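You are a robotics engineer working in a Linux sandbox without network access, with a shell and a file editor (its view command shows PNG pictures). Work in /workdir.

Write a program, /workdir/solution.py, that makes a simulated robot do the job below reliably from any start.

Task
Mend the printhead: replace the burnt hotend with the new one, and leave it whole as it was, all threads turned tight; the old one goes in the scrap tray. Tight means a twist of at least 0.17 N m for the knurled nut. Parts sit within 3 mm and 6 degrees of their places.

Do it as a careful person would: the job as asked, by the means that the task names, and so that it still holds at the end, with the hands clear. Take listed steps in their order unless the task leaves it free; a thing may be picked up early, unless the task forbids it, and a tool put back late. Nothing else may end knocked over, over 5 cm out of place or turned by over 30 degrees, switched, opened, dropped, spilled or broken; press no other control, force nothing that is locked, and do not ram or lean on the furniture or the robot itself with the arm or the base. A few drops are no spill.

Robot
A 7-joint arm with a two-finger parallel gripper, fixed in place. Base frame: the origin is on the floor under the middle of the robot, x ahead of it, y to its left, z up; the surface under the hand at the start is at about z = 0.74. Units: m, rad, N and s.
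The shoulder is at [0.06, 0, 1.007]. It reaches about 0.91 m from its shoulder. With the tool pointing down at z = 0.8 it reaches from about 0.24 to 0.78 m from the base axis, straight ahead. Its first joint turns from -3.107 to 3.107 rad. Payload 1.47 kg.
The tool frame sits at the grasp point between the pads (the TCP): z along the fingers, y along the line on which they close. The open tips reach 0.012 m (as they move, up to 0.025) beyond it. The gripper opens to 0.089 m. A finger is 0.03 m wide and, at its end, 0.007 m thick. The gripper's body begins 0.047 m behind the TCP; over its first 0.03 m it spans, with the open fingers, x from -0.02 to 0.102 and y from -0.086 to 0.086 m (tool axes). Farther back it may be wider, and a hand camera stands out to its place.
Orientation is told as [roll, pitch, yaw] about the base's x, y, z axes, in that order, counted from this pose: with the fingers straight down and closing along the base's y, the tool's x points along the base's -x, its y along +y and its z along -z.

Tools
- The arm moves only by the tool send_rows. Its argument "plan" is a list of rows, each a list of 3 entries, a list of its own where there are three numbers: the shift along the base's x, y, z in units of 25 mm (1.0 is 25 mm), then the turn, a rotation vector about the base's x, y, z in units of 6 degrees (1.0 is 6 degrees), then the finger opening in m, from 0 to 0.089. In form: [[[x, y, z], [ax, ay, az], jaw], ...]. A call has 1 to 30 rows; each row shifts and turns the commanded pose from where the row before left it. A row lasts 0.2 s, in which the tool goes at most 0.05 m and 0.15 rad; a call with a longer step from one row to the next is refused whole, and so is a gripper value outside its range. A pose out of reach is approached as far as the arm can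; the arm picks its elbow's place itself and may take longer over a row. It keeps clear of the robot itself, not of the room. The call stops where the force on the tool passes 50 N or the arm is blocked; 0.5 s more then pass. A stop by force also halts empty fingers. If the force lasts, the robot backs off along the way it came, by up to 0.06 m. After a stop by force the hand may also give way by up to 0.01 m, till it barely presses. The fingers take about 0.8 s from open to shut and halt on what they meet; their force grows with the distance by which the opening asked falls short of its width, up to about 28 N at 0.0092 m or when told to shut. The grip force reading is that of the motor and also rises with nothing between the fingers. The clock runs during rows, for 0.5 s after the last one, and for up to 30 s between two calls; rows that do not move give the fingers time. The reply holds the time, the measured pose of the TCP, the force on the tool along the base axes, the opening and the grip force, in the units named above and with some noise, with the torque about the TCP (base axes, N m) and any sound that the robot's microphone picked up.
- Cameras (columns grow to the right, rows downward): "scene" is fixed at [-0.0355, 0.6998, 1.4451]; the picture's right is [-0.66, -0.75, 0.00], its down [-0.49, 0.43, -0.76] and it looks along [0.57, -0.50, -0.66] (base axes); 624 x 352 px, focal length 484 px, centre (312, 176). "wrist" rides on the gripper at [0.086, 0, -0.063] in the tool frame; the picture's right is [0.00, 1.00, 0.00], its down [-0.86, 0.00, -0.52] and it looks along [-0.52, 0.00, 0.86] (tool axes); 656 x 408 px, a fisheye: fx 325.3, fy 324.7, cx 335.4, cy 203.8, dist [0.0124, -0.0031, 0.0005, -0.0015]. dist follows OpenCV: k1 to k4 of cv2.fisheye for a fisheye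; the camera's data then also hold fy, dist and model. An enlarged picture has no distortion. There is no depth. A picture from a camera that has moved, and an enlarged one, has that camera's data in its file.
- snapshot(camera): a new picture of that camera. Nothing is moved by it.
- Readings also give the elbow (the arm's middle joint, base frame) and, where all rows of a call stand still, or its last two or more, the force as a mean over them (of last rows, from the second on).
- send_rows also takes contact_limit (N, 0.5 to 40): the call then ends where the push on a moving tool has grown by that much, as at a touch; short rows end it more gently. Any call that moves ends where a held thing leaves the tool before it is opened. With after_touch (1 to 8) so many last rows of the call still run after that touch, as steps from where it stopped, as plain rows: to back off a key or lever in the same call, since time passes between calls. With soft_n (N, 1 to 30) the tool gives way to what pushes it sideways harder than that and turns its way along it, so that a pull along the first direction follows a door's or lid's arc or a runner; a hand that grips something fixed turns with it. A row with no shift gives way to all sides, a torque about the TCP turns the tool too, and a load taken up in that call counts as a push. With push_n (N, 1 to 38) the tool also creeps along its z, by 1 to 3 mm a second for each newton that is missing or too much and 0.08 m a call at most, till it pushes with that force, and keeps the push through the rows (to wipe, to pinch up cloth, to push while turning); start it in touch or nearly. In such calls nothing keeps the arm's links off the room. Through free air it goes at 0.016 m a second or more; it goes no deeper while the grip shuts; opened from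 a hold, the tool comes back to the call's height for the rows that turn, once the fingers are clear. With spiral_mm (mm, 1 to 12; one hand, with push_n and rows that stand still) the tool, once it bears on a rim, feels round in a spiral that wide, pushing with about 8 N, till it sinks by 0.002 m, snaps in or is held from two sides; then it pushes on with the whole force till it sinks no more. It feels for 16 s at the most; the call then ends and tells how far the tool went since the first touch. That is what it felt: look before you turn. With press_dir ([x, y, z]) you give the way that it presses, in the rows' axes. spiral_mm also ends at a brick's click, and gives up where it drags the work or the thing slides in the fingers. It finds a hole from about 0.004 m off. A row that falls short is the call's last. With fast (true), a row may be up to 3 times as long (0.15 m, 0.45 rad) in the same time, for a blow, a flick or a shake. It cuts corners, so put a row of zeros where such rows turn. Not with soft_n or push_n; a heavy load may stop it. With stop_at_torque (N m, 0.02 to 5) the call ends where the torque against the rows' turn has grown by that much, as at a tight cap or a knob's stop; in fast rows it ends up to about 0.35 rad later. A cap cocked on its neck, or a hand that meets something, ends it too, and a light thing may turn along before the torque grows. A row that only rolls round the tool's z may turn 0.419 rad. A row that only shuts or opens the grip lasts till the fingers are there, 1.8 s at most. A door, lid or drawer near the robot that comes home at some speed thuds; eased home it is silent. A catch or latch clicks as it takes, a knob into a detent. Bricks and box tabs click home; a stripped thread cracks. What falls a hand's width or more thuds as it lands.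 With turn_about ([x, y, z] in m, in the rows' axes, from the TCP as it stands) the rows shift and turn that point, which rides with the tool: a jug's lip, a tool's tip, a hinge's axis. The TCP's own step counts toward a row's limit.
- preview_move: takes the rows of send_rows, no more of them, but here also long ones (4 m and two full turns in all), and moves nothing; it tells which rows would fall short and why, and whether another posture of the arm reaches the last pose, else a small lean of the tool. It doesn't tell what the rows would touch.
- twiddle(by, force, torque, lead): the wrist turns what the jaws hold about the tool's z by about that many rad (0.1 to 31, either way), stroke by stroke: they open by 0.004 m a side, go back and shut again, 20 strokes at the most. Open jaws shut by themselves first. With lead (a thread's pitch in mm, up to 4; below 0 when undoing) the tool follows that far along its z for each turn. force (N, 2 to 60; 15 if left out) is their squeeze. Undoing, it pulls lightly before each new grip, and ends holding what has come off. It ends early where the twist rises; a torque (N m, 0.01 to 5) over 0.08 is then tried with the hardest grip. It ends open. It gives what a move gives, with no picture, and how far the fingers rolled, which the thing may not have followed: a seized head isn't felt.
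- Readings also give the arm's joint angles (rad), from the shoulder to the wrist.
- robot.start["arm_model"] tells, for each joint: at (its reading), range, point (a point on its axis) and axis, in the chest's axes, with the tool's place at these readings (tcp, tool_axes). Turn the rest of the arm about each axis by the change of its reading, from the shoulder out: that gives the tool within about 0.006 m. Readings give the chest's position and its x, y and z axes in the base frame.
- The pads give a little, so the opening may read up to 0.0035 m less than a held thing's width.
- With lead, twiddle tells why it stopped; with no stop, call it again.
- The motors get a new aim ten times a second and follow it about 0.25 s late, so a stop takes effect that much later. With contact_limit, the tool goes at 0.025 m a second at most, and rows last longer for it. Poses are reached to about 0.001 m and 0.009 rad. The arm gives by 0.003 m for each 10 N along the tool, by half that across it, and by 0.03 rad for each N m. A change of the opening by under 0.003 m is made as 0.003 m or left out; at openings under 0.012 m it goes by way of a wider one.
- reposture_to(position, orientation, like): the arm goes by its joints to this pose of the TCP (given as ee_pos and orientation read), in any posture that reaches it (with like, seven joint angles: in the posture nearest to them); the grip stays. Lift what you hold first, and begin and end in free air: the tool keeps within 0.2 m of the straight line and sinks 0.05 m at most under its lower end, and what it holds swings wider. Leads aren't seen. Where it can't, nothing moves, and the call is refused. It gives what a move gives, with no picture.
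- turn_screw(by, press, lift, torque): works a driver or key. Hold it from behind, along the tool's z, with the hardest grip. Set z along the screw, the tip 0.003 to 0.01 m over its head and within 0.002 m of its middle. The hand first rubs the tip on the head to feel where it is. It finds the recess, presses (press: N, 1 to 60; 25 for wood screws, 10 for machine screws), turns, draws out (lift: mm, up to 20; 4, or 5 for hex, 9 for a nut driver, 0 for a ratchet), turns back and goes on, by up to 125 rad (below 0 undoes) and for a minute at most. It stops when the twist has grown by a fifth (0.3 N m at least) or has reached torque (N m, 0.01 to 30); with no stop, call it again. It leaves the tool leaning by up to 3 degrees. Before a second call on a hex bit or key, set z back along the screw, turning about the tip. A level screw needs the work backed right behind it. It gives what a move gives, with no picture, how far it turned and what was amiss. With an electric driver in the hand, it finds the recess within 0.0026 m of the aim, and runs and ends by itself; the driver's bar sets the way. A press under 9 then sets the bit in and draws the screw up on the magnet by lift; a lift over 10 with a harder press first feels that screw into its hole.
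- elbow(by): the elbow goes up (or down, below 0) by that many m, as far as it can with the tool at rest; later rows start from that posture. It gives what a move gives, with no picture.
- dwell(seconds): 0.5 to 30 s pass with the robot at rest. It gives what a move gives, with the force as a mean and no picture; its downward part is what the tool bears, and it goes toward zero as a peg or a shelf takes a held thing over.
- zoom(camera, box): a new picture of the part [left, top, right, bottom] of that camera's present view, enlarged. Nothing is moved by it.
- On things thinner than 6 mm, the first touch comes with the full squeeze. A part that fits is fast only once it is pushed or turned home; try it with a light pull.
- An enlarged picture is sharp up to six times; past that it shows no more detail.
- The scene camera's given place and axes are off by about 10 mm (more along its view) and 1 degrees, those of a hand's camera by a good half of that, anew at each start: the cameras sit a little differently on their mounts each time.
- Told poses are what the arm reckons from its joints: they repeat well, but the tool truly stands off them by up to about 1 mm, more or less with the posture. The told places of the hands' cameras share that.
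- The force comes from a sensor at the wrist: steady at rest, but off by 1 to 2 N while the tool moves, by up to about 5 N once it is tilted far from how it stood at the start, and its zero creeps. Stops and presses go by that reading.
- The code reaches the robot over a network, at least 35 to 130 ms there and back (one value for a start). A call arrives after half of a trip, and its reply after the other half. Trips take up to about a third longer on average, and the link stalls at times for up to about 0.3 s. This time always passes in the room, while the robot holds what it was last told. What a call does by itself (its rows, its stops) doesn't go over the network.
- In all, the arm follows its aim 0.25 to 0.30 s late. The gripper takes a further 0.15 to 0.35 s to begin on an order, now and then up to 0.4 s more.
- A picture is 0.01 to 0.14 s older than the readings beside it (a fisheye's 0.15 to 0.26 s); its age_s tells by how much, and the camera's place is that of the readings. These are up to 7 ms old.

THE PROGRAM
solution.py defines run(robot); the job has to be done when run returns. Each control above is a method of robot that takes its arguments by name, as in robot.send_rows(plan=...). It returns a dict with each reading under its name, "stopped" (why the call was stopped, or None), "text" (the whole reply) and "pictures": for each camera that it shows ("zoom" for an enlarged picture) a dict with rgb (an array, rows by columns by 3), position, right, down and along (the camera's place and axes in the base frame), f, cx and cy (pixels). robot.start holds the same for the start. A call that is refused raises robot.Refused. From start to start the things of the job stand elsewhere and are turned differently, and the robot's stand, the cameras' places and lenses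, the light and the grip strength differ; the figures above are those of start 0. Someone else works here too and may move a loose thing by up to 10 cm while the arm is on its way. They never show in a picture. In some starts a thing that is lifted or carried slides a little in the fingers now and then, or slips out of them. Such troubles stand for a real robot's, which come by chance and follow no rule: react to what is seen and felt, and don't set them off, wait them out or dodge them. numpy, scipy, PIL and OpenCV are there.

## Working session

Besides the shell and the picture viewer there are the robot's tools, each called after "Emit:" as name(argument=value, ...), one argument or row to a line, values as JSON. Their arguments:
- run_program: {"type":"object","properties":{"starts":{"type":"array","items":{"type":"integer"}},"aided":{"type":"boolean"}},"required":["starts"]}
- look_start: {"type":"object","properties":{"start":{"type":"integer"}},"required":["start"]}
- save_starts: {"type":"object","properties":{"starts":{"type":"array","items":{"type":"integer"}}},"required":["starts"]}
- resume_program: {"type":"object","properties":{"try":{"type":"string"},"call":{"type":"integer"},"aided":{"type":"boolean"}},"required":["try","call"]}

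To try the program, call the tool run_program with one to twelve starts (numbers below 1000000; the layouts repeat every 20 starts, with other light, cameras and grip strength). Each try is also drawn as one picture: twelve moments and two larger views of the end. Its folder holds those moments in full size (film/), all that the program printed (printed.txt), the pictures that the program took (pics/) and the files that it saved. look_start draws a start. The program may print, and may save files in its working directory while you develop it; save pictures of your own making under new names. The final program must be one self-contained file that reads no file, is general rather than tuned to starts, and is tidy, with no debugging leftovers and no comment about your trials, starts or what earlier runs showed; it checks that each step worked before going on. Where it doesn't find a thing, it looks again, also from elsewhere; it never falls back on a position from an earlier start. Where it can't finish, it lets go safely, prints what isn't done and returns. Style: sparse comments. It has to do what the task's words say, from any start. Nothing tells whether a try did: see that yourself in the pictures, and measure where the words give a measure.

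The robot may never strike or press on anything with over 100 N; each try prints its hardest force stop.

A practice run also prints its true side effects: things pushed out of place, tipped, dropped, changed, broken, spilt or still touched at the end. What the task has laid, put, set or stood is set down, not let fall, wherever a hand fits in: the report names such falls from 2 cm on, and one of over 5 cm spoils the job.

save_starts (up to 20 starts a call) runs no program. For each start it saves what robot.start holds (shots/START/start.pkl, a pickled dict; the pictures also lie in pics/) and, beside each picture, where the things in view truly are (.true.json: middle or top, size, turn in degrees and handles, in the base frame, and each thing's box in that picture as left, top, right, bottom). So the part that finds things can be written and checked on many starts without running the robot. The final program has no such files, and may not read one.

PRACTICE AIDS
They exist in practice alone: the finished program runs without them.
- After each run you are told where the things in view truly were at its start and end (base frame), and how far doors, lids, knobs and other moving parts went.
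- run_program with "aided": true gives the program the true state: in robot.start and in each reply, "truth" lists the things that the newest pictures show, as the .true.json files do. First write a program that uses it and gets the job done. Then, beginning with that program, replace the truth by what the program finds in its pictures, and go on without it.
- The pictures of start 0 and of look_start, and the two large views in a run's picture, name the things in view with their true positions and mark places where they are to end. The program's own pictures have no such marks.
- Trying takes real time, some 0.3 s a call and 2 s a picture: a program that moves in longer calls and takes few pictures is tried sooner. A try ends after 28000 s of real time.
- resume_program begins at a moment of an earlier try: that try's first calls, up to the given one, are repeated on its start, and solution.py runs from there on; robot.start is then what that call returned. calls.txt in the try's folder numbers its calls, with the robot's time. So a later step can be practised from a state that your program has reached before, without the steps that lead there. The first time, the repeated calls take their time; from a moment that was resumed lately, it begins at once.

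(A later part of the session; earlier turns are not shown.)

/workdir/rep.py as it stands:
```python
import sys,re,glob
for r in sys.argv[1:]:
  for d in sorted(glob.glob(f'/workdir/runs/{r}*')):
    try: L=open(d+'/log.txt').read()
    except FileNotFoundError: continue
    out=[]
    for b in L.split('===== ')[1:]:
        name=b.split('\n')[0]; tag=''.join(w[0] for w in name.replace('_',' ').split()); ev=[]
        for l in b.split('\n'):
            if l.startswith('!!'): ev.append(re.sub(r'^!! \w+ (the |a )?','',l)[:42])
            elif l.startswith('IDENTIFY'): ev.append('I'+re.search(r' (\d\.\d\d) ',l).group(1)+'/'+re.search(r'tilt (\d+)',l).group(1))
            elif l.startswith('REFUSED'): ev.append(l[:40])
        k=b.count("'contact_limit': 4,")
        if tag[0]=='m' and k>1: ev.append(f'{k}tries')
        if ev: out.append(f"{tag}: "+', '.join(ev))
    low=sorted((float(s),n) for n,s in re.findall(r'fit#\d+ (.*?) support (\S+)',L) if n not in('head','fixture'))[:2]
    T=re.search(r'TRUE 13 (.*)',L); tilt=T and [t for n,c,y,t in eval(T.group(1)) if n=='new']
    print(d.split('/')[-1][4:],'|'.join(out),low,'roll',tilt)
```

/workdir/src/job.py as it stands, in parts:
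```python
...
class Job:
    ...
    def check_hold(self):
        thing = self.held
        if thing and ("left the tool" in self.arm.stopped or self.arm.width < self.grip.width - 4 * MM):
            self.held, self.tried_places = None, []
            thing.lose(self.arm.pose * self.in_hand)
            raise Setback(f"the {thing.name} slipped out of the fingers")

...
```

Emit:
run_program(
  starts=[123,124,126,122,130,131,132,133],
  aided=true,
)

```text
start 123: the program ran to its end; ended at 2373 s after 1045 calls; force stops 0; side effects: none; picture: runs/051_start123/film.png
truly, at the start (base frame, m): new hotend middle [0.13, 0.449, 0.751], turned -119.0 degrees; purple clamp middle [0.173, 0.555, 0.774], turned -45.0 degrees; black fan middle [0.173, 0.555, 0.793], turned -45.0 degrees; grey fan cover middle [0.173, 0.555, 0.798], turned -45.0 degrees; knurled nut middle [0.15, 0.578, 0.813], turned -45.0 degrees; knurled nut middle [0.196, 0.532, 0.813], turned -45.0 degrees; burnt hotend middle [0.168, 0.55, 0.769], turned -45.0 degrees; scrap tray top [-0.003, 0.741, 0.744], turned -31.0 degrees; leaflet middle [0.368, 0.624, 0.873], turned -51.0 degrees
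truly, at the end (base frame, m): new hotend middle [0.167, 0.55, 0.769], turned -47.0 degrees; purple clamp middle [0.173, 0.555, 0.774], turned -45.0 degrees; black fan middle [0.182, 0.543, 0.803], turned -113.0 degrees; grey fan cover middle [-0.002, 0.6, 0.748], turned -45.0 degrees; knurled nut middle [0.213, 0.442, 0.747], turned -82.0 degrees; knurled nut middle [0.104, 0.628, 0.747], turned -82.0 degrees; burnt hotend middle [-0.004, 0.741, 0.755], turned -136.0 degrees; scrap tray top [-0.003, 0.741, 0.744], turned -31.0 degrees; leaflet middle [0.368, 0.624, 0.873], turned -51.0 degrees; scrap tray middle [-0.003, 0.741, 0.753], turned -31.0 degrees
Stopped: the fan was not found. Not done: fit the fan; fit the fan cover; screw the right nut on tight; screw the left nut on tight.

start 124: the program ran to its end; ended at 1255 s after 823 calls; force stops 0; side effects: none; picture: runs/051_start124/film.png
truly, at the start (base frame, m): new hotend middle [0.235, 0.447, 0.751], turned 104.0 degrees; purple clamp middle [0.35, 0.52, 0.774], turned -45.0 degrees; black fan middle [0.35, 0.52, 0.793], turned -45.0 degrees; grey fan cover middle [0.35, 0.52, 0.798], turned -45.0 degrees; knurled nut middle [0.327, 0.543, 0.813], turned -45.0 degrees; knurled nut middle [0.373, 0.496, 0.813], turned -45.0 degrees; burnt hotend middle [0.345, 0.514, 0.769], turned -45.0 degrees; scrap tray top [0.209, 0.686, 0.744], turned -61.0 degrees
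truly, at the end (base frame, m): new hotend middle [0.344, 0.515, 0.769], turned -45.0 degrees; purple clamp middle [0.35, 0.519, 0.774], turned -45.0 degrees; black fan middle [0.35, 0.52, 0.793], turned -45.0 degrees; grey fan cover middle [0.35, 0.519, 0.798], turned -45.0 degrees; knurled nut middle [0.327, 0.543, 0.813], turned -78.0 degrees; knurled nut middle [0.373, 0.496, 0.813], turned -146.0 degrees; burnt hotend middle [0.204, 0.691, 0.755], turned 13.0 degrees; scrap tray top [0.203, 0.691, 0.744], turned -61.0 degrees; leaflet middle [0.462, 0.701, 0.873], turned -45.0 degrees; scrap tray middle [0.203, 0.691, 0.753], turned -61.0 degrees
The hotend is replaced and both nuts are tight.

start 126: the program ran to its end; ended at 616 s after 379 calls; force stops 0; side effects: none; picture: runs/051_start126/film.png
truly, at the start (base frame, m): new hotend middle [0.258, -0.226, 0.751], turned 62.0 degrees; purple clamp middle [0.414, -0.244, 0.774], turned -135.0 degrees; black fan middle [0.414, -0.244, 0.793], turned -135.0 degrees; grey fan cover middle [0.414, -0.244, 0.798], turned -135.0 degrees; knurled nut middle [0.437, -0.221, 0.813], turned -135.0 degrees; knurled nut middle [0.39, -0.267, 0.813], turned -135.0 degrees; burnt hotend middle [0.408, -0.239, 0.769], turned -135.0 degrees; scrap tray top [0.548, -0.045, 0.744], turned -135.0 degrees; leaflet middle [0.489, -0.45, 0.873], turned -142.0 degrees
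truly, at the end (base frame, m): new hotend middle [0.258, -0.226, 0.751], turned 62.0 degrees; purple clamp middle [0.31, -0.133, 0.756], turned -134.0 degrees; black fan middle [0.245, -0.373, 0.747], turned -135.0 degrees; grey fan cover middle [0.3, -0.307, 0.748], turned -135.0 degrees; knurled nut middle [0.415, -0.103, 0.747], turned -166.0 degrees; knurled nut middle [0.494, -0.183, 0.747], turned -157.0 degrees; burnt hotend middle [0.598, -0.141, 0.751], turned 43.0 degrees; scrap tray top [0.548, -0.045, 0.744], turned -135.0 degrees; scrap tray middle [0.548, -0.045, 0.753], turned -135.0 degrees; leaflet middle [0.489, -0.45, 0.873], turned -142.0 degrees; orange filament spool middle [0.739, 0.18, 0.816], turned -130.0 degrees
Stopped: there is no room for the burnt hotend. Not done: put the burnt hotend in the scrap tray; fit the new hotend; fit the clamp; fit the fan; fit the fan cover; screw the right nut on tight; screw the left nut on tight.

start 122: the program ran to its end; ended at 1733 s after 1125 calls; force stops 0; side effects: none; picture: runs/051_start122/film.png
truly, at the start (base frame, m): new hotend middle [0.365, 0.189, 0.751], turned -139.0 degrees; purple clamp middle [0.465, 0.22, 0.774], turned -90.0 degrees; black fan middle [0.465, 0.22, 0.793], turned -90.0 degrees; grey fan cover middle [0.465, 0.22, 0.798], turned -90.0 degrees; knurled nut middle [0.465, 0.253, 0.813], turned -90.0 degrees; knurled nut middle [0.465, 0.187, 0.813], turned -90.0 degrees; burnt hotend middle [0.458, 0.22, 0.769], turned -90.0 degrees; scrap tray top [0.412, 0.419, 0.744], turned -115.0 degrees; scrap tray middle [0.412, 0.419, 0.753], turned -115.0 degrees; orange filament spool middle [0.395, 0.75, 0.816], turned -85.0 degrees
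truly, at the end (base frame, m): new hotend middle [0.458, 0.22, 0.769], turned -91.0 degrees; purple clamp middle [0.466, 0.219, 0.774], turned -90.0 degrees; black fan middle [0.465, 0.219, 0.793], turned -90.0 degrees; grey fan cover middle [0.465, 0.22, 0.798], turned -90.0 degrees; knurled nut middle [0.465, 0.253, 0.813], turned -153.0 degrees; knurled nut middle [0.465, 0.187, 0.813], turned -128.0 degrees; burnt hotend middle [0.432, 0.387, 0.755], turned -23.0 degrees; scrap tray top [0.412, 0.42, 0.744], turned -114.0 degrees; leaflet middle [0.69, 0.23, 0.873], turned -87.0 degrees; scrap tray middle [0.412, 0.42, 0.753], turned -114.0 degrees
The hotend is replaced and both nuts are tight.

start 130: the program ran to its end; ended at 1204 s after 764 calls; force stops 0; side effects: none; picture: runs/051_start130/film.png
truly, at the start (base frame, m): new hotend middle [0.347, 0.421, 0.751], turned -160.0 degrees; purple clamp middle [0.244, 0.484, 0.774], turned -45.0 degrees; grey fan cover middle [0.244, 0.484, 0.798], turned -45.0 degrees; knurled nut middle [0.221, 0.508, 0.813], turned -45.0 degrees; knurled nut middle [0.267, 0.461, 0.813], turned -45.0 degrees; burnt hotend middle [0.239, 0.479, 0.769], turned -45.0 degrees; scrap tray top [0.104, 0.541, 0.744], turned -13.0 degrees; scrap tray middle [0.104, 0.541, 0.753], turned -13.0 degrees; orange filament spool middle [-0.18, 0.81, 0.816], turned -40.0 degrees
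truly, at the end (base frame, m): new hotend middle [0.239, 0.479, 0.769], turned -45.0 degrees; purple clamp middle [0.244, 0.485, 0.774], turned -45.0 degrees; black fan middle [0.244, 0.486, 0.793], turned -45.0 degrees; grey fan cover middle [0.244, 0.485, 0.798], turned -45.0 degrees; knurled nut middle [0.221, 0.508, 0.813], turned -99.0 degrees; knurled nut middle [0.267, 0.461, 0.813], turned -92.0 degrees; burnt hotend middle [0.102, 0.54, 0.755], turned 167.0 degrees; scrap tray top [0.104, 0.538, 0.744], turned -13.0 degrees; scrap tray middle [0.104, 0.538, 0.753], turned -13.0 degrees; leaflet middle [0.466, 0.558, 0.873], turned -52.0 degrees
The hotend is replaced and both nuts are tight.

start 131: the program ran to its end; ended at 1345 s after 869 calls; force stops 0; side effects: none; picture: runs/051_start131/film.png
truly, at the start (base frame, m): new hotend middle [0.195, 0.355, 0.751], turned 51.0 degrees; purple clamp middle [0.208, 0.52, 0.774], turned -45.0 degrees; black fan middle [0.208, 0.52, 0.793], turned -45.0 degrees; grey fan cover middle [0.208, 0.52, 0.798], turned -45.0 degrees; knurled nut middle [0.185, 0.543, 0.813], turned -45.0 degrees; knurled nut middle [0.232, 0.496, 0.813], turned -45.0 degrees; burnt hotend middle [0.203, 0.514, 0.769], turned -45.0 degrees; scrap tray top [0.135, 0.762, 0.744], turned -26.0 degrees; leaflet middle [0.381, 0.574, 0.873], turned -39.0 degrees
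truly, at the end (base frame, m): new hotend middle [0.204, 0.514, 0.769], turned -45.0 degrees; purple clamp middle [0.209, 0.52, 0.774], turned -45.0 degrees; black fan middle [0.209, 0.521, 0.793], turned -45.0 degrees; grey fan cover middle [0.209, 0.52, 0.798], turned -45.0 degrees; knurled nut middle [0.185, 0.543, 0.813], turned 27.0 degrees; knurled nut middle [0.232, 0.496, 0.813], turned -134.0 degrees; burnt hotend middle [0.141, 0.765, 0.755], turned -26.0 degrees; scrap tray top [0.135, 0.762, 0.744], turned -26.0 degrees; leaflet middle [0.381, 0.574, 0.873], turned -39.0 degrees; scrap tray middle [0.135, 0.762, 0.753], turned -26.0 degrees
The hotend is replaced and both nuts are tight.

start 132: the program ran to its end; ended at 857 s after 476 calls; force stops 0; side effects: none; picture: runs/051_start132/film.png
truly, at the start (base frame, m): new hotend middle [0.42, -0.341, 0.751], turned -25.0 degrees; purple clamp middle [0.414, -0.244, 0.774], turned -135.0 degrees; black fan middle [0.414, -0.244, 0.793], turned -135.0 degrees; grey fan cover middle [0.414, -0.244, 0.798], turned -135.0 degrees; knurled nut middle [0.437, -0.221, 0.813], turned -135.0 degrees; knurled nut middle [0.39, -0.267, 0.813], turned -135.0 degrees; burnt hotend middle [0.408, -0.239, 0.769], turned -135.0 degrees; scrap tray top [0.498, -0.034, 0.744], turned -158.0 degrees; leaflet middle [0.536, -0.438, 0.873], turned -135.0 degrees
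truly, at the end (base frame, m): new hotend middle [0.42, -0.341, 0.751], turned -25.0 degrees; purple clamp middle [0.384, -0.105, 0.756], turned -134.0 degrees; black fan middle [0.544, -0.153, 0.747], turned -135.0 degrees; grey fan cover middle [0.261, -0.346, 0.748], turned -135.0 degrees; knurled nut middle [0.306, -0.277, 0.747], turned -163.0 degrees; knurled nut middle [0.487, -0.176, 0.747], turned -158.0 degrees; burnt hotend middle [0.409, -0.126, 0.751], turned -49.0 degrees; scrap tray top [0.498, -0.034, 0.744], turned -158.0 degrees; scrap tray middle [0.498, -0.034, 0.753], turned -158.0 degrees; leaflet middle [0.536, -0.438, 0.873], turned -135.0 degrees
Stopped: the fingers had no room at the burnt hotend. Not done: put the burnt hotend in the scrap tray; fit the new hotend; fit the clamp; fit the fan; fit the fan cover; screw the right nut on tight; screw the left nut on tight.

start 133: the program ran to its end; ended at 1144 s after 750 calls; force stops 0; side effects: none; picture: runs/051_start133/film.png
truly, at the start (base frame, m): new hotend middle [0.573, 0.2, 0.751], turned 42.0 degrees; purple clamp middle [0.565, 0.07, 0.774], turned -90.0 degrees; black fan middle [0.565, 0.07, 0.793], turned -90.0 degrees; grey fan cover middle [0.565, 0.07, 0.798], turned -90.0 degrees; knurled nut middle [0.565, 0.103, 0.813], turned -90.0 degrees; knurled nut middle [0.565, 0.037, 0.813], turned -90.0 degrees; burnt hotend middle [0.558, 0.07, 0.769], turned -90.0 degrees; scrap tray top [0.58, 0.319, 0.744], turned -74.0 degrees
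truly, at the end (base frame, m): new hotend middle [0.558, 0.069, 0.769], turned -90.0 degrees; purple clamp middle [0.565, 0.07, 0.774], turned -90.0 degrees; black fan middle [0.564, 0.071, 0.793], turned -90.0 degrees; grey fan cover middle [0.565, 0.07, 0.798], turned -90.0 degrees; knurled nut middle [0.565, 0.103, 0.813], turned -123.0 degrees; knurled nut middle [0.565, 0.037, 0.813], turned -127.0 degrees; burnt hotend middle [0.579, 0.323, 0.755], turned 1.0 degrees; scrap tray top [0.58, 0.319, 0.744], turned -74.0 degrees; leaflet middle [0.789, 0.119, 0.873], turned -93.0 degrees; scrap tray middle [0.58, 0.319, 0.753], turned -74.0 degrees
The hotend is replaced and both nuts are tight.
```

```bash
cd /workdir; python3 rep.py 051 | sed 's/ slipped out of the fingers/ SLIP/g; s/I0.00\/0, /0 /g' | cut -c1-700; cat src/things.py
```

```text
start122 dbh: burnt hotend SLIP, I0.87/33|mnh: new hotend SLIP, 0 0 0 I0.91/18, new hotend does not sit right, new hotend does not sit right, 13tries|mc: I0.95/0, 3tries|mf: fan SLIP, I0.96/0|mfc: fan cover SLIP, I0.97/0, 2tries|sorn: right nut SLIP, I0.86/88 [(0.29, 'clamp'), (0.34, 'clamp')] roll [89]
start123 tofc: fan cover SLIP, I0.97/0|dbh: burnt hotend SLIP, 0 0 0 0 I0.84/0|mnh: 2tries|mc: 3tries|mf: fan SLIP, I0.59/99, I0.52/86, I0.53/180, I0.60/146, I0.54/175, 0 0 I0.59/80, I0.60/108, I0.52/3, I0.54/164, I0.56/160, arm was stopped on its way: out of reach, I0.59/107, I0.52/112, I0.43/97, I0.56/175, I0.54/64, I0.53/105, I0.51/180, I0.60/101, 0 I0.55/2, I0.49/180, I0.55/88, fan was not found, I0.58/148, I0.65/99, I0.57/175, I0.46/176, I0.53/174, 0 I0.57/99, I0.51/76, I0.61/93, I0.58/108, I0.68/178, I0.57/159, fan was not found, I0.64/163, I0.47/98, I0.58/104, 0 I0.55/65, 0 I0.59/160, I0.58/89, I0.56/108, I0.55/155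, I0.46/180, I0.69/171, fingers had no room at the fan, I0.49/180, I0.6
start124 torn: right nut SLIP, I0.85/88|toln: left nut SLIP, I0.76/0|tofc: fan cover SLIP, I0.97/0|dbh: burnt hotend SLIP, I0.88/19|mc: 3tries|mfc: 2tries|sorn: right nut SLIP, I0.87/0 [(0.53, 'scrap tray'), (0.54, 'scrap tray')] roll [3]
start126 dbh: burnt hotend SLIP, I0.46/0, I0.59/20, I0.78/0, fingers met something at the burnt hotend, I0.86/4, there is no room for the burnt hotend, there is no room for the burnt hotend [(0.46, 'clamp'), (0.49, 'clamp')] roll None
start130 dbh: burnt hotend SLIP, I0.67/15, I0.87/4|mnh: 2tries|mc: 3tries|mfc: 2tries|soln: left nut SLIP, I0.89/2 [(0.44, 'scrap tray'), (0.55, 'burnt hotend (held)')] roll [2]
start131 toln: left nut SLIP, I0.92/178|tof: fan SLIP, I0.97/0|soln: left nut SLIP, I0.84/180 [(0.75, 'left nut'), (0.75, 'left nut')] roll [1]
start132 dbh: burnt hotend SLIP, 0 0 0 0 I0.92/0, fingers had no room at the burnt hotend, I0.87/0, fingers had no room at the burnt hotend, I0.61/0, I0.49/0, 0 0 0 0 I0.91/0, fingers had no room at the burnt hotend, fingers had no room at the burnt hotend, fingers had no room at the burnt hotend, fingers had no room at the burnt hotend, fingers had no room at the burnt hotend, fingers had no room at the burnt hotend [(0.51, 'scrap tray'), (0.54, 'scrap tray')] roll None
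start133 dbh: burnt hotend SLIP, 0 I0.90/18|mc: I0.93/0, 3tries|mfc: 2tries [(0.38, 'clamp'), (0.52, 'burnt hotend (held)')] roll [1]
# Things

DOWN = np.diag([-1.0, 1.0, -1.0])


def hand(x, y, z, yaw=0.0, lean=0.0):
    """A pose of the tool; a lean lifts its camera."""
    return Pose((x, y, z), rot(z=yaw) @ DOWN @ rot(y=lean))


class Grip:
    """The tool's pose in a thing's axes. Its use is to "seat" the thing, to "turn" it over or just to "move" it.

    The thing is taken with its axis `up` upward and laid down with `then` upward.
    """

    def __init__(self, use, cost, pose, width, up, then, rolls):
        self.use, self.cost, self.pose, self.width, self.up, self.then = use, cost, pose, width, up, then
        self.opening, self.rolls = width + 11 * MM, rolls
        # With its camera this low, a picture tells neither the thing's distance nor its tilt.
        self.edge_on = pose.R[:, 0] @ up < -0.3

    def squared(self, pose):
        """A thing that rolls about its y is gripped from above however it has rolled."""
        return pose * Pose(R=rot(y=np.arctan2(pose.R[2, 0], pose.R[2, 2]))) if self.rolls else pose

    def suits(self, pose):
        return self.squared(pose).R[2] @ self.up > np.cos(40 * DEG)

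    def tool(self, pose, above=0.0):
        return self.squared(pose) * self.pose.shifted(above * self.up)

    def tips(self, pose):
        return self.tool(pose)([(0, side * self.opening / 2, tip_reach(self.opening)) for side in (-1, 1)])


class Thing:
    """Looks the same every 1/turns of a turn; seat is its place on the fixture, entry the way down to it."""

    def __init__(self, name, shape, turns, seat=None, entry=0.0, rolls=False):
        self.name, self.shape, self.seat, self.entry, self.rolls = name, shape, seat, entry, rolls
        self.symmetries = [at(yaw=2 * PI * k / turns) for k in range(turns)]
        self.yaws = np.arange(0, 2 * PI / turns, 15 * DEG)
        self.ups, self.grips = [Z], []
        # Poses for which it is easily mistaken.
        self.aliases = [Pose(shape.middle, rot(x=PI)) * Pose(-shape.middle)]
        self.pose = self.last = None
        self.searched = deque(maxlen=18)

    def lose(self, pose):
        """Its pose is no longer known; that one was the last."""
        self.pose, self.last = None, pose

    def twins(self, pose):
        return [pose * symmetry for symmetry in self.symmetries]

    def resting(self, up=Z):
        """Its pose on a floor through the origin, that axis upward."""
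        return Pose((0, 0, -(self.shape.corners @ up).min()), righting(up))

    def levelled(self, pose):
        """The nearest pose in which it lies flat on the table."""
        up = max((s.R @ up for up in self.ups for s in self.symmetries), key=lambda up: pose.R[2] @ up)
        R = righting(pose.R @ up) @ pose.R
        x, y, _ = pose(self.shape.middle) - R @ self.shape.middle
        return Pose((x, y, TABLE + self.resting(up).p[2]), R)

    def add_grip(self, use, cost, point, width, up=Z, side=-X, lean=0, turn=0, depth=4, along=0):
        """The tips go that deep past the point and the camera stands on that side; in mm and degrees."""
        reach, then = tip_reach(width * MM), np.cos(turn * DEG) * up + np.sin(turn * DEG) * side
        axes = np.c_[side, np.cross(side, up), -up] @ rot(y=lean * DEG)
        pose = Pose((point + along * side) * MM, axes) * at(z=depth * MM - reach)
        for axis, way in ((up, up), (then, side * (turn > 0))):
            clearance = (pose([(-0.0155, 0, reach), (0.0155, 0, reach)]) @ axis).min() + self.resting(axis).p[2]
            pose = pose.shifted(way * max(0, 2 * MM - clearance))
        x, _, z = pose.inv(np.array(point) * MM)
        bites = use != "move" or abs(x) < 13.5 * MM and z < reach + 1.5 * MM
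        if bites and pose.inv(self.shape.corners)[:, 2].min() > -0.04:
            self.grips += [Grip(use, cost + abs(s.yaw), s * pose, width * MM, s.R @ up, s.R @ then, self.rolls)
                           for s in self.symmetries]

    def add_spare_grips(self, point, size, falls=(), lean=30, turn=90):
        """For a thing that has fallen; falls pairs each axis that may then be up with the one to turn up next."""
        def add(use, cost, point, up, side, *posture):
            across = np.abs(np.cross(up, side))
            if across @ size < 70:
                point = point * (1 - across) + self.shape.middle / MM * across
                self.add_grip(use, cost + across @ size / 10, point, across @ size, up, side, *posture)

        for up, then in falls:
            self.ups.append(up)
            add("turn", 0, point, up, then, -lean, turn)
        sides, tips = (X, -X, Y, -Y, Z, -Z), (0, 15, -15, 30, -30)
        for up, side, along, depth, tip in product(self.ups, sides, (0, -7, 7), (4, 0), tips):
            if up @ side == 0:
                add("move", 60 + abs(along) + abs(tip) + 8 * (4 - depth), point, up, side, tip, 0, depth, along)


def make_things():
    cradle = at(0, -7.7 * MM, 29 * MM)
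    nuts = [Thing(name, nut_shape(), 24, at(side * STUD_X * MM, 0, 66 * MM), 4.5 * MM)
            for name, side in (("right nut", 1), ("left nut", -1))]
    cover = Thing("fan cover", cover_shape(), 2, at(z=50 * MM), 27 * MM)
    fan = Thing("fan", fan_shape(), 4, at(z=46 * MM), 4 * MM)
    clamp = Thing("clamp", clamp_shape(), 2, at(z=18 * MM), 59 * MM)
    burnt = Thing("burnt hotend", hotend_shape("dark", "other"), 1, cradle, rolls=True)
    new = Thing("new hotend", hotend_shape("blue", "other"), 1, cradle, 12 * MM, rolls=True)
    for thing, height, width in [(nut, 8, 25) for nut in nuts] + [(cover, 8.6, 46), (fan, 11.2, 40), (clamp, 27.6, 46)]:
        for lean in (0, 15):
            thing.add_grip("seat", lean, (0, 0, height + lean / 10), width, lean=lean)
    for hotend, costs in ((burnt, (24, 12, 0)), (new, (0, 1, 2))):
        hotend.aliases = [at(y=(k * FIN_PITCH + 15.6 * flip) * MM, yaw=PI * flip)
                          for k in range(-2, 3) for flip in (0, 1)]
        # By the heater block, which squares it between the fingers.
        for lean, cost in zip((0, 10, 20), costs):
            hotend.add_grip("seat", cost, (0, -24, 0), 18, side=Y, lean=lean)
        for lean in (0, -10):
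            hotend.add_grip("move", 45 - lean / 10, (0, -24, 0), 18, side=-Y, lean=lean)
        hotend.add_spare_grips(np.array((0, 8, 0)), (22, 61, 22))
    flat, tall = [(-Z, X), (X, Z)], [(-Z, X), (X, Z), (Y, X)]
    for nut in nuts:
        nut.add_spare_grips(np.array((0, 0, 8.5)), (25, 25, 14), flat, 20, 75)
    cover.add_spare_grips(np.array((30, 8, 8)), (84, 46, 16), tall)
    fan.add_spare_grips(np.array((8, 0, 7.5)), (40, 40, 15), flat)
    clamp.add_spare_grips(np.array((30, 8, 16)), (84, 46, 32), tall)
    return nuts, cover, fan, clamp, burnt, new, Thing("scrap tray", tray_shape(), 2)
```

View /workdir/runs/051_start126/film.png

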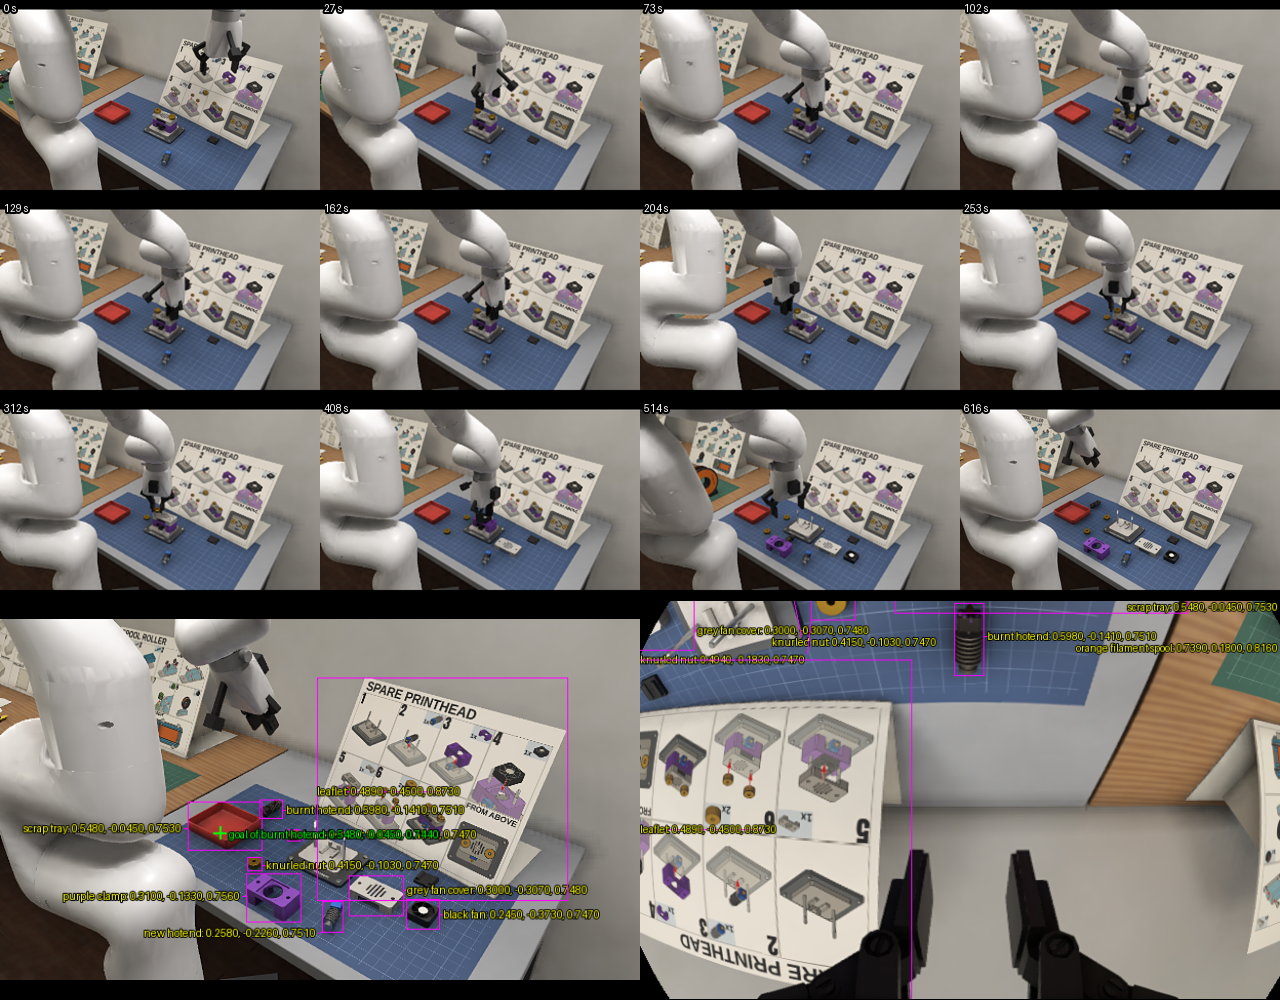

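```bash
cd /workdir && ls runs/051_start126 | head -40; tail -40 runs/051_start126/log.txt | cut -c1-220; cat dev.py; cat full.py; cat src/bench.py
```

```text
calls.txt
drop_00.pkl
drop_01.pkl
drop_02.pkl
drop_03.pkl
film
film.png
fits.pkl
log.txt
map1.png
map6.png
pics
printed.txt
solution.py
state_1.pkl
state_2.pkl
state_3.pkl
state_4.pkl
state_5.pkl
state_6.pkl
  340  {'n': 1, 'd': [-0.1, 0.1, -8.0]} t547.8 [0.3678,-0.1932,0.7983] [0.004,-0.006,2.323] [-0.1,-0.4,0.1] 0.0291 0.0 0.0 j3,7 -0.14 0.267 
  341  {'contact_limit': 6, 'n': 7, 'd': [0.0, 0.0, -27.0]} t549.9 [0.3677,-0.1929,0.773] [0.004,-0.006,2.321] [-0.4,-0.5,1.0] 0.0288 0.0 0.0 j3,7 -0.138 0.25 ['stopped in row 7: the force on the tool changed by as much 
  342  {'n': 4, 'd': [0.8, -1.0, 33.8]} t551.6 [0.368,-0.1944,0.8068] [-0.002,0.002,2.321] [-0.2,-0.5,0.1] 0.0291 0.1 0.0 j3,7 -0.145 0.264 
!! Setback the fingers met something at the burnt hotend
  343  {'n': 1, 'd': [0.0, 0.0, 3.7]} t552.5 [0.369,-0.195,0.8102] [-0.002,0.004,2.321] [0.0,-0.4,0.2] 0.0291 0.0 -0.01 j3,7 -0.145 0.265 
  344  {'n': 18, 'd': [178.8, 149.2, 59.5]} t556.7 [0.5467,-0.0447,0.8691] [0.002,-0.002,-1.653] [0.0,-0.6,0.3] 0.0291 0.1 0.0 j3,7 0.106 -1.559 
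    fit#345 scrap tray support 0.86 [547.6, -45.0, 740.6] yaw 44.3 tilt 0.3 fx [-235.6, -47.3, 0.6] yaw 179.5 tilt 0.3
  346  {'n': 1, 'd': [0.0, 0.0, 5.6]} t558.1 [0.5472,-0.0454,0.8753] [0.002,-0.002,-1.654] [-0.1,-0.6,0.2] 0.0291 0.0 -0.01 j3,7 0.106 -1.559 
  347  {'n': 17, 'd': [-195.2, -131.6, 84.4]} t562.1 [0.352,-0.176,0.9592] [0.002,0.002,-2.033] [0.1,-0.5,0.3] 0.0888 0.0 0.0 j3,7 -0.122 -1.604 
  349  {'n': 7, 'd': [-0.4, -0.0, -60.0]} t564.3 [0.3511,-0.1757,0.8986] [0.002,-0.002,-2.737] [0.4,-0.5,0.1] 0.0888 0.1 0.0 j3,7 -0.026 -0.934 
  350  {'contact_limit': 8, 'n': 3, 'd': [0.0, 0.0, -20.0]} t565.9 [0.351,-0.1759,0.8789] [0.002,-0.004,-2.737] [0.1,-0.7,0.3] 0.0888 0.1 0.0 j3,7 -0.03 -0.935 
  352  {'n': 12, 'd': [0.0, 0.0, 0.0]} t569.0 [0.351,-0.1761,0.8787] [0.001,-0.004,-1.335] [0.1,-0.6,0.2] 0.0888 0.0 -0.01 j3,7 -0.216 -2.276 
IDENTIFY burnt hotend 0.86 fx [-3.7, -91.9, 10.3] yaw 178.4 tilt 4.7 truth ([-4.4, -92.0, 11.0], 174) err 0.7 31s
  354  {'n': 22, 'd': [-1.3, 1.0, -67.3]} t585.3 [0.3493,-0.176,0.8111] [0.0,-0.263,2.325] [-0.3,-0.2,0.1] 0.0328 0.1 -0.01 j3,7 -0.014 0.178 
  355  {'contact_limit': 8, 'n': 2, 'd': [0.0, 0.0, -3.4]} t586.4 [0.3493,-0.1758,0.808] [0.0,-0.262,2.326] [-0.3,-0.1,0.0] 0.0328 0.1 -0.01 j3,7 -0.014 0.176 
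    fit#356 burnt hotend support 0.93 [351.7, -176.2, 750.8] yaw 43.1 tilt 4.8 fx [-4.1, -92.1, 10.8] yaw 178.3 tilt 4.8
  357  {'n': 1, 'd': [0.0, 0.0, 1.3]} t587.7 [0.3494,-0.176,0.809] [0.0,-0.262,2.326] [-0.2,-0.2,0.0] 0.0328 0.1 -0.02 j3,7 -0.014 0.176 
  358  {'n': 2, 'd': [0.9, 1.3, 0.0]} t588.8 [0.3506,-0.1748,0.8093] [0.0,-0.262,2.318] [-0.3,-0.1,0.1] 0.0328 0.1 -0.03 j3,7 -0.012 0.187 
    fit#359 burnt hotend support 0.92 [351.6, -176.1, 750.7] yaw 43.0 tilt 4.9 fx [-4.1, -92.3, 10.7] yaw 178.2 tilt 4.9
  360  {'n': 1, 'd': [-0.1, -0.0, -8.0]} t590.2 [0.35,-0.174,0.8013] [0.0,-0.263,2.318] [-0.2,-0.2,0.0] 0.0328 0.0 -0.02 j3,7 -0.012 0.185 
  361  {'contact_limit': 6, 'n': 7, 'd': [0.1, -0.1, -27.0]} t592.2 [0.3497,-0.1746,0.7738] [0.0,-0.262,2.318] [-0.3,-0.2,0.1] 0.0328 0.1 -0.01 j3,7 -0.014 0.173 
    fit#362 burnt hotend support 0.84 [350.9, -175.8, 750.6] yaw 42.9 tilt 4.8 fx [-3.8, -92.9, 10.6] yaw 178.1 tilt 4.8
  363  {'n': 1, 'd': [-0.2, 0.2, 0.4]} t593.5 [0.3495,-0.1744,0.7739] [0.0,-0.25,2.318] [-0.4,0.0,0.1] 0.0328 0.0 -0.01 j3,7 -0.012 0.178 
  364  {'n': 1, 'd': [0.0, 0.0, 0.2]} t594.3 [0.3499,-0.1747,0.7741] [0.0,-0.262,2.318] [-0.5,0.0,0.1] 0.0328 0.1 -0.02 j3,7 -0.014 0.173 
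  365  {'n': 1, 'd': [-0.2, 0.2, 0.1]} t595.1 [0.3497,-0.1745,0.7739] [0.0,-0.262,2.318] [-0.4,-0.1,0.2] 0.0328 0.1 -0.02 j3,7 -0.014 0.173 
  366  {'n': 1, 'd': [-0.1, 0.1, 0.2]} t595.9 [0.35,-0.1746,0.7752] [0.0,-0.262,2.318] [-0.1,-0.1,0.1] 0.0328 0.1 -0.01 j3,7 -0.014 0.173 
  367  {'n': 1, 'd': [-0.2, 0.1, -0.4]} t596.7 [0.3486,-0.1742,0.7742] [0.0,-0.25,2.318] [-0.4,0.0,0.1] 0.0328 0.0 -0.02 j3,7 -0.014 0.178 
  368  {'n': 1, 'd': [0.0, 0.0, 0.0]} t598.1 [0.3486,-0.1743,0.7742] [0.0,-0.25,2.318] [-0.3,-0.2,0.3] 0.0216 28.0 -0.02 j3,7 -0.014 0.178 
  369  {'n': 4, 'd': [0.0, 0.0, 6.0]} t599.5 [0.3495,-0.1743,0.7805] [0.0,-0.25,2.318] [-0.3,0.0,-0.6] 0.0216 27.7 -0.02 j3,7 -0.014 0.18 
  370  {'n': 3, 'd': [0.0, 0.0, 22.1]} t600.8 [0.3492,-0.1739,0.8025] [0.0,-0.25,2.318] [-0.3,0.0,-0.2] 0.0216 27.9 -0.02 j3,7 -0.017 0.188 
  371  {'n': 24, 'd': [241.2, -16.2, 2.0]} t606.3 [0.591,-0.1898,0.8046] [-0.004,-0.26,-0.794] [0.5,-0.8,0.2] 0.0216 27.9 0.01 j3,7 0.419 -2.196 
    fit#372 burnt hotend (held) support 0.70 [593.9, -193.1, 783.2] yaw -135.6 tilt 12.0 fx [-164.2, 90.4, 43.2] yaw -0.4 tilt 12.0
  374  {'n': 5, 'd': [4.1, 52.9, -3.9]} t608.5 [0.5947,-0.137,0.8009] [0.004,-0.463,-0.794] [0.9,-1.0,0.3] 0.0216 27.9 0.01 j3,7 0.208 -1.665 
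    fit#375 burnt hotend (held) support 0.76 [605.6, -148.1, 781.5] yaw -135.4 tilt 12.6 fx [-204.2, 66.8, 41.5] yaw -0.1 tilt 12.6
!! Unfinished there is no room for the burnt hotend
!! Unfinished there is no room for the burnt hotend
  377  {'contact_limit': 3, 'n': 21, 'd': [0.0, 0.0, -61.1]} t611.9 [0.5948,-0.1375,0.7776] [0.004,-0.463,-0.794] [0.8,-1.1,1.0] 0.0216 28.7 0.02 j3,7 0.162 -1.576 ['stopped in row 10: the force on the tool changed by as
  378  {'n': 1, 'd': [0.0, 0.0, 0.0]} t613.1 [0.5948,-0.1376,0.7775] [0.004,-0.463,-0.794] [0.8,-1.1,0.6] 0.0328 0.2 0.02 j3,7 0.162 -1.576 
  379  {'n': 13, 'd': [0.0, 0.0, 182.4]} t616.3 [0.5949,-0.1374,0.96] [0.004,-0.463,-0.794] [0.8,-1.0,0.9] 0.0328 0.1 0.01 j3,7 0.38 -2.183 
MEM 235 CPU 90
# ---- dev hooks
import pickle, time, traceback, os
np.set_printoptions(precision=4, suppress=True, linewidth=200)
LOG = []
def log(*a):
    with open('log.txt', 'a') as f: print(*a, file=f)
class Spy:
    def __init__(s, robot, n=0): s.r = robot; s.start = robot.start; s.Refused = robot.Refused; s.n = n; s.truth = {}
    def __getattr__(s, name):
        f = getattr(s.r, name)
        def g(**kw):
            try: r = f(**kw)
            except s.r.Refused as e:
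                log('REFUSED', name, str(e)[:200]); raise
            s.n += 1
            for t in r.get('truth') or []:
                if 'centre' in t: s.truth[t['name']] = t
            s.last_truth = r.get('truth') or getattr(s, 'last_truth', None)
            if 'ee_pos' in r:
                ex = [l[:110] for l in r['text'].split('\n') if l.split(':')[0] not in ('time','ee_pos','orientation','ft_force','ft_torque','gripper_width','grasp_force','joint angles','elbow','chest position','chest axes',"joints allow a turn about the tool's z of",'mean force')]
                a = {k: v for k, v in kw.items() if k != 'plan'}
                if 'plan' in kw: a['n'] = len(kw['plan']); a['d'] = (np.sum([p[0] for p in kw['plan']], 0) * 25).round(1).tolist()
                ex += [(t['centre'][2], t['yaw']) for t in r.get('truth') or [] if name == 'twiddle' and 'nut' in t['name']]
                log(f"  {s.n} {name if name != 'send_rows' else ''} {a} t{r['time']}", *[str(r[k]).replace(' ', '') for k in ('ee_pos', 'orientation', 'ft_force', 'gripper_width', 'grasp_force')], r['ft_torque'][2], 'j3,7', r['joint angles'][2], r['joint angles'][6], ex or '')
            return r
        return g
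def mm(p): return (np.array(p) * 1e3).round(1).tolist()
def show(p): return None if p is None else f"{mm(p.p)} yaw {p.yaw / DEG:.1f} tilt {p.tilt / DEG:.1f}"
JOB = None
_support = View.support
def support(view, shape, pose, others=()):
    s = _support(view, shape, pose, others)
    name = next((t.name for t in JOB.things if t.shape is shape), 'head')
    log(f"    fit#{JOB.robot.n} {name}{' (held)' if JOB.held and JOB.held.shape is shape else ''} support {s:.2f} {show(pose)}", 'fx', show(JOB.fixture.pose.inv * pose))
    pickle.dump(dict(key=[*view.pic['position'], view.pic['cx'], view.pic['cy'], view.pic['f']], n=JOB.robot.n, name=name, held=bool(JOB.held and JOB.held.shape is shape), pose=(pose.p, pose.R), tcp=view.tool.p, w=JOB.arm.width, s=s, told=(view.mount.told.p, view.mount.told.R), mount=(view.mount.pose.p, view.mount.pose.R), cast=view.mount.cast,
                     others=[(next(t.name for t in JOB.things if t.shape is sh), po.p, po.R) for sh, po in others]), open('fits.pkl', 'ab'))
    return s
View.support = support
def _note(cls):
    def init(self, msg): Exception.__init__(self, msg); log('!!', cls.__name__, msg); 'slipped' in str(msg) or EVENTS.append(str(msg)[:45])
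    cls.__init__ = init
_note(Setback); _note(Unfinished)
def pk(p): return None if p is None else (p.p, p.R)
def up(p): return None if p is None else Pose(*p)
def save(job, tag):
    a = job.arm; b = job.bench
    st = dict(n=job.robot.n, told=pk(a.mount.told), mount=pk(a.mount.pose), cast=a.mount.cast, aim=pk(a.aim), jaw=a.jaw, lens=a.lens.pic, shoulder=a.shoulder, now={k: v for k, v in a.now.items() if k != 'pictures'},
              poses=[pk(t.pose) for t in job.things], seats=[pk(t.seat) for t in job.things], bench=(pk(b.frame), b.bare, b.clutter, b.leaflet.astype(np.float16)),
              lastp=[pk(t.last) for t in job.things], held=job.held and job.things.index(job.held), in_hand=pk(job.in_hand), grip=job.held and job.held.grips.index(job.grip))
    pickle.dump(st, open(f'state_{tag}.pkl', 'wb')); log('== saved', tag, 'call', job.robot.n)
def restore(robot, path):
    global JOB
    st = pickle.load(open(path, 'rb')); spy = Spy(robot, st['n'])
    spy.start = dict(st['now'], pictures=dict(wrist=st['lens']), arm_model=dict(point=[0, np.zeros(3)]))
    JOB = job = globals().get("_Job", Job)(spy); a = job.arm
    a.mount.told, a.mount.pose, a.mount.cast, a.aim, a.jaw, a.shoulder = up(st['told']), up(st['mount']), st['cast'], up(st['aim']), st['jaw'], st['shoulder']
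    for t, p, q in zip(job.things, st['poses'], st['seats']): t.pose, t.seat = up(p), up(q)
    b = job.bench = Bench.__new__(Bench); b.frame = up(st['bench'][0]); b.bare, b.clutter, b.leaflet = st['bench'][1], st['bench'][2], st['bench'][3].astype(float)
    v, u = np.mgrid[0:0.64:CELL, 0:0.92:CELL]; b.cells = b.frame(np.stack([u, v, 0 * u], -1))
    b.off_mat = ndimage.distance_transform_edt(cv2.fillConvexPoly(np.ones(u.shape, np.uint8), cv2.convexHull(np.argwhere(b.bare.T).astype(np.int32)), 0)) * CELL
    if st['held']: job.held = job.things[st['held']]; job.grip = job.held.grips[st['grip']]
    for t, p in zip(job.things, st.get('lastp', [])): t.last = up(p)
    job.in_hand = up(st['in_hand'])
    return job
def fresh(robot):
    global JOB
    JOB = Job(Spy(robot)); return JOB
def mapimg(job, name):
    b = job.bench; h = b.heights(job.bodies()) - TABLE
    im = np.dstack([b.bare * 160, (h * 3000).clip(0, 255), b.clutter * 255]).astype(np.uint8)[::-1]
    cv2.imwrite(name, im)
EVENTS = []; NREC = [0]
NAMES = {'nut': 'knurled nut', 'left nut': 'knurled nut', 'right nut': 'knurled nut', 'fan cover': 'grey fan cover', 'fan': 'black fan', 'clamp': 'purple clamp'}
_identify = identify
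def identify(views, thing, place, drop, others, seats):
    global support
    View.support = _support; t0 = time.time()
    s, pose = _identify(views, thing, place, drop, others, seats)
    View.support = support
    job = JOB; found = pose; pose = pose or Pose(place); m = pose(thing.shape.middle)
    c = [x for x in getattr(job.robot, 'last_truth', None) or [] if x['name'] == NAMES.get(thing.name, thing.name) and 'centre' in x]
    c = min(c, key=lambda x: np.linalg.norm(np.array(x['centre']) - m)) if c else None
    err = np.abs(m - c['centre']).max() * 1e3 if c else -1
    log('IDENTIFY', thing.name, f'{s:.2f}', 'fx', show(job.fixture.pose.inv * pose), 'truth', c and (mm(job.fixture.pose.inv(c['centre'])), c['tilt']), f'err {err:.1f} {time.time() - t0:.0f}s')
    EVENTS.append(f"[{s:.2f} e{err:.0f} t{pose.tilt / DEG:.0f}/{c and c['tilt']}]")
    a = job.arm
    pickle.dump(dict(name=thing.name, last=place, truth=c, views=[(x.pic, x.tool.p, a.width) for x in views[:1] + views], mount=(pk(a.mount.told), pk(a.mount.pose), a.mount.cast), poses=[pk(x.pose) for x in job.things], idx=job.things.index(thing), frame=pk(job.bench.frame)), open(f'drop_{NREC[0]:02d}.pkl', 'wb')); NREC[0] += 1
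    return s, found
_run, _Job, _persist = run, Job, Job.persist
def Job(robot):
    global JOB
    JOB = _Job(robot); return JOB
COUNT = [0]; TRUE = {}
def persist(job, step, *args):
    log('=====', step.__name__, *[a.name for a in args])
    r = _persist(job, step, *args)
    COUNT[0] += 1; save(JOB, str(COUNT[0]))
    if COUNT[0] in (1, 6): mapimg(JOB, f'map{COUNT[0]}.png')
    if COUNT[0] in (1, 8, 9, 10, 11, 13):
        log('TRUE', COUNT[0], [(t['name'].split()[-1] if 'hotend' not in t['name'] else t['name'][:3], t['centre'], t['yaw'], t['tilt']) for t in job.robot.last_truth or [] if 'centre' in t])
    return r
_Job.persist = persist
def run(robot):
    import resource
    try: _run(Spy(robot))
    except Exception:
        log(traceback.format_exc()); print(traceback.format_exc()[-600:])
    log('MEM', resource.getrusage(0).ru_maxrss // 1024, 'CPU', round(time.process_time()))
# The bench

CELL = 2 * MM
LEAFLET_SLOPE, LEAFLET_TOP, CLUTTER_TOP = 2.8, 0.275, 0.012


def patch(x0, x1, y0, y1, z, step):
    xs, ys = (np.linspace(a, b, int((b - a) / step) + 2) for a, b in ((x0, x1), (y0, y1)))
    return np.array([(x, y, z) for x in xs for y in ys])


@lru_cache(maxsize=None)
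def finger_points(opening):
    """The undersides of the fingers, in the tool's axes."""
    boxes = [(pts.min(0), pts.max(0)) for pts in finger_shape(opening).hulls]
    return np.concatenate([patch(a[0], b[0], a[1], b[1], b[2], 3.5 * MM) for a, b in boxes])


@lru_cache(maxsize=None)
def body_points(opening):
    """The undersides of the gripper's body and its camera, in the tool's axes."""
    half = opening / 2 + 0.042
    return np.r_[patch(-0.02, 0.02, -half, half, -0.047, 5 * MM), patch(0.02, 0.102, -0.025, 0.025, -0.047, 5 * MM),
                 patch(-0.04, 0.07, -0.05, 0.05, -0.077, 10 * MM), patch(-0.06, -0.04, -0.02, 0.02, -0.095, 10 * MM),
                 level(circle(0.06), -0.16)]


def hand_points(tool, opening):
    """The gripper's body and the wrist, whose housing bulges toward the robot, in base axes."""
    back = -at(yaw=azimuth(tool.p))(X)
    wrist = [tool(level(circle(r), z)) + (r - 0.05) * back for r, z in ((0.07, -0.2), (0.085, -0.247))]
    return np.concatenate([tool(body_points(opening)), *wrist])


def box_points(shape):
    """Points on the faces of the box round a shape."""
    low, high = shape.corners.min(0), shape.corners.max(0)
    pts = np.array(list(product(*(np.linspace(a, b, int((b - a) / (5 * MM)) + 2) for a, b in zip(low, high)))))
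    return pts[((pts == low) | (pts == high)).any(1)]


def grow(cells, by):
    return cv2.dilate(cells, cv2.getStructuringElement(cv2.MORPH_ELLIPSE, (2 * round(by / CELL) + 1,) * 2))


class Bench:
    """Where the mat is bare and how high everything else stands, on cells in the fixture's axes."""

    def __init__(self, frame, views, bodies):
        self.frame = frame * at(-0.46, -0.3)
        v, u = np.mgrid[0:0.64:CELL, 0:0.92:CELL]
        self.cells = self.frame(np.stack([u, v, 0 * u], -1))
        mat = sum(view.sample(view.colours["mat"], view.project(self.cells)) > 0.5 for view in views) > 0
        known = grow(self.relief(bodies), 6 * MM) > 0
        labels, _ = ndimage.label(ndimage.binary_opening(mat, iterations=2) | known)
        region = np.isin(labels, labels[known])
        self.bare = mat & region
        self.clutter = ndimage.binary_fill_holes(region) & ~region
        hull = cv2.convexHull(np.argwhere(region.T).astype(np.int32))
        self.off_mat = ndimage.distance_transform_edt(cv2.fillConvexPoly(np.ones(u.shape, np.uint8), hull, 0)) * CELL
        # Whatever lies behind the mat is taken for the leaflet, which leans back.
        seen = ndimage.binary_erosion(region.any(0), iterations=20)
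        foot = np.interp(u[0], u[0, seen], (v * region).max(0)[seen])
        self.leaflet = ((v - ndimage.grey_closing(foot, 45)) * LEAFLET_SLOPE).clip(0, LEAFLET_TOP)

    def index(self, pts):
        return np.round(self.frame.inv(pts)[..., :2] / CELL).astype(np.int32)

    def read(self, cells, pts):
        ij = self.index(pts)
        return cells[ij[..., 1].clip(0, cells.shape[0] - 1), ij[..., 0].clip(0, cells.shape[1] - 1)]

    def relief(self, bodies, shorter=1.0):
        """The heights of the bodies' solids, or of those that are shorter than that."""
        tops = np.zeros(self.cells.shape[:2], np.float32)
        hulls = [pose(pts) for shape, pose in bodies for pts in shape.hulls if np.ptp(pts[:, 2]) < shorter]
        for pts in sorted(hulls, key=lambda pts: pts[:, 2].max()):
            cv2.fillConvexPoly(tops, cv2.convexHull(self.index(pts)), float(pts[:, 2].max() - TABLE))
        return tops

    def heights(self, bodies, give=0.0):
        """The leaflet is taken to stand back by give."""
        clutter = ndimage.binary_opening(self.clutter, np.ones((6, 6)))
        tops = np.maximum(self.relief(bodies), np.maximum(self.leaflet - give * LEAFLET_SLOPE, clutter * CLUTTER_TOP))
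        return tops.astype(np.float32) + TABLE

    def headroom(self, heights, pts):
        return (pts[:, 2] - self.read(heights, pts)).min()

    def room(self, bodies):
        """Each cell's distance from anything that is not bare mat."""
        return ndimage.distance_transform_edt(self.bare & (self.relief(bodies) == 0)) * CELL

    def seen(self, view, bodies):
        """The cells on which the picture shows mat, and those on which it shows neither mat nor a known body."""
        px = view.project(self.cells)
        shown = view.inside(px, 6) & ~view.sample(view.silhouette(bodies), px)
        mat = view.sample(view.colours["mat"], px) > 0.5
        return shown & mat, ndimage.binary_opening(shown & ~mat, iterations=2)

    def update(self, view, bodies):
        mat, other = self.seen(view, bodies)
        taken, freed = other & self.bare, mat & (self.clutter | ndimage.binary_fill_holes(self.bare))
        self.bare = self.bare & ~taken | freed
        self.clutter = (self.clutter | taken) & ~freed & (grow(self.relief(bodies), 4 * MM) == 0)
```

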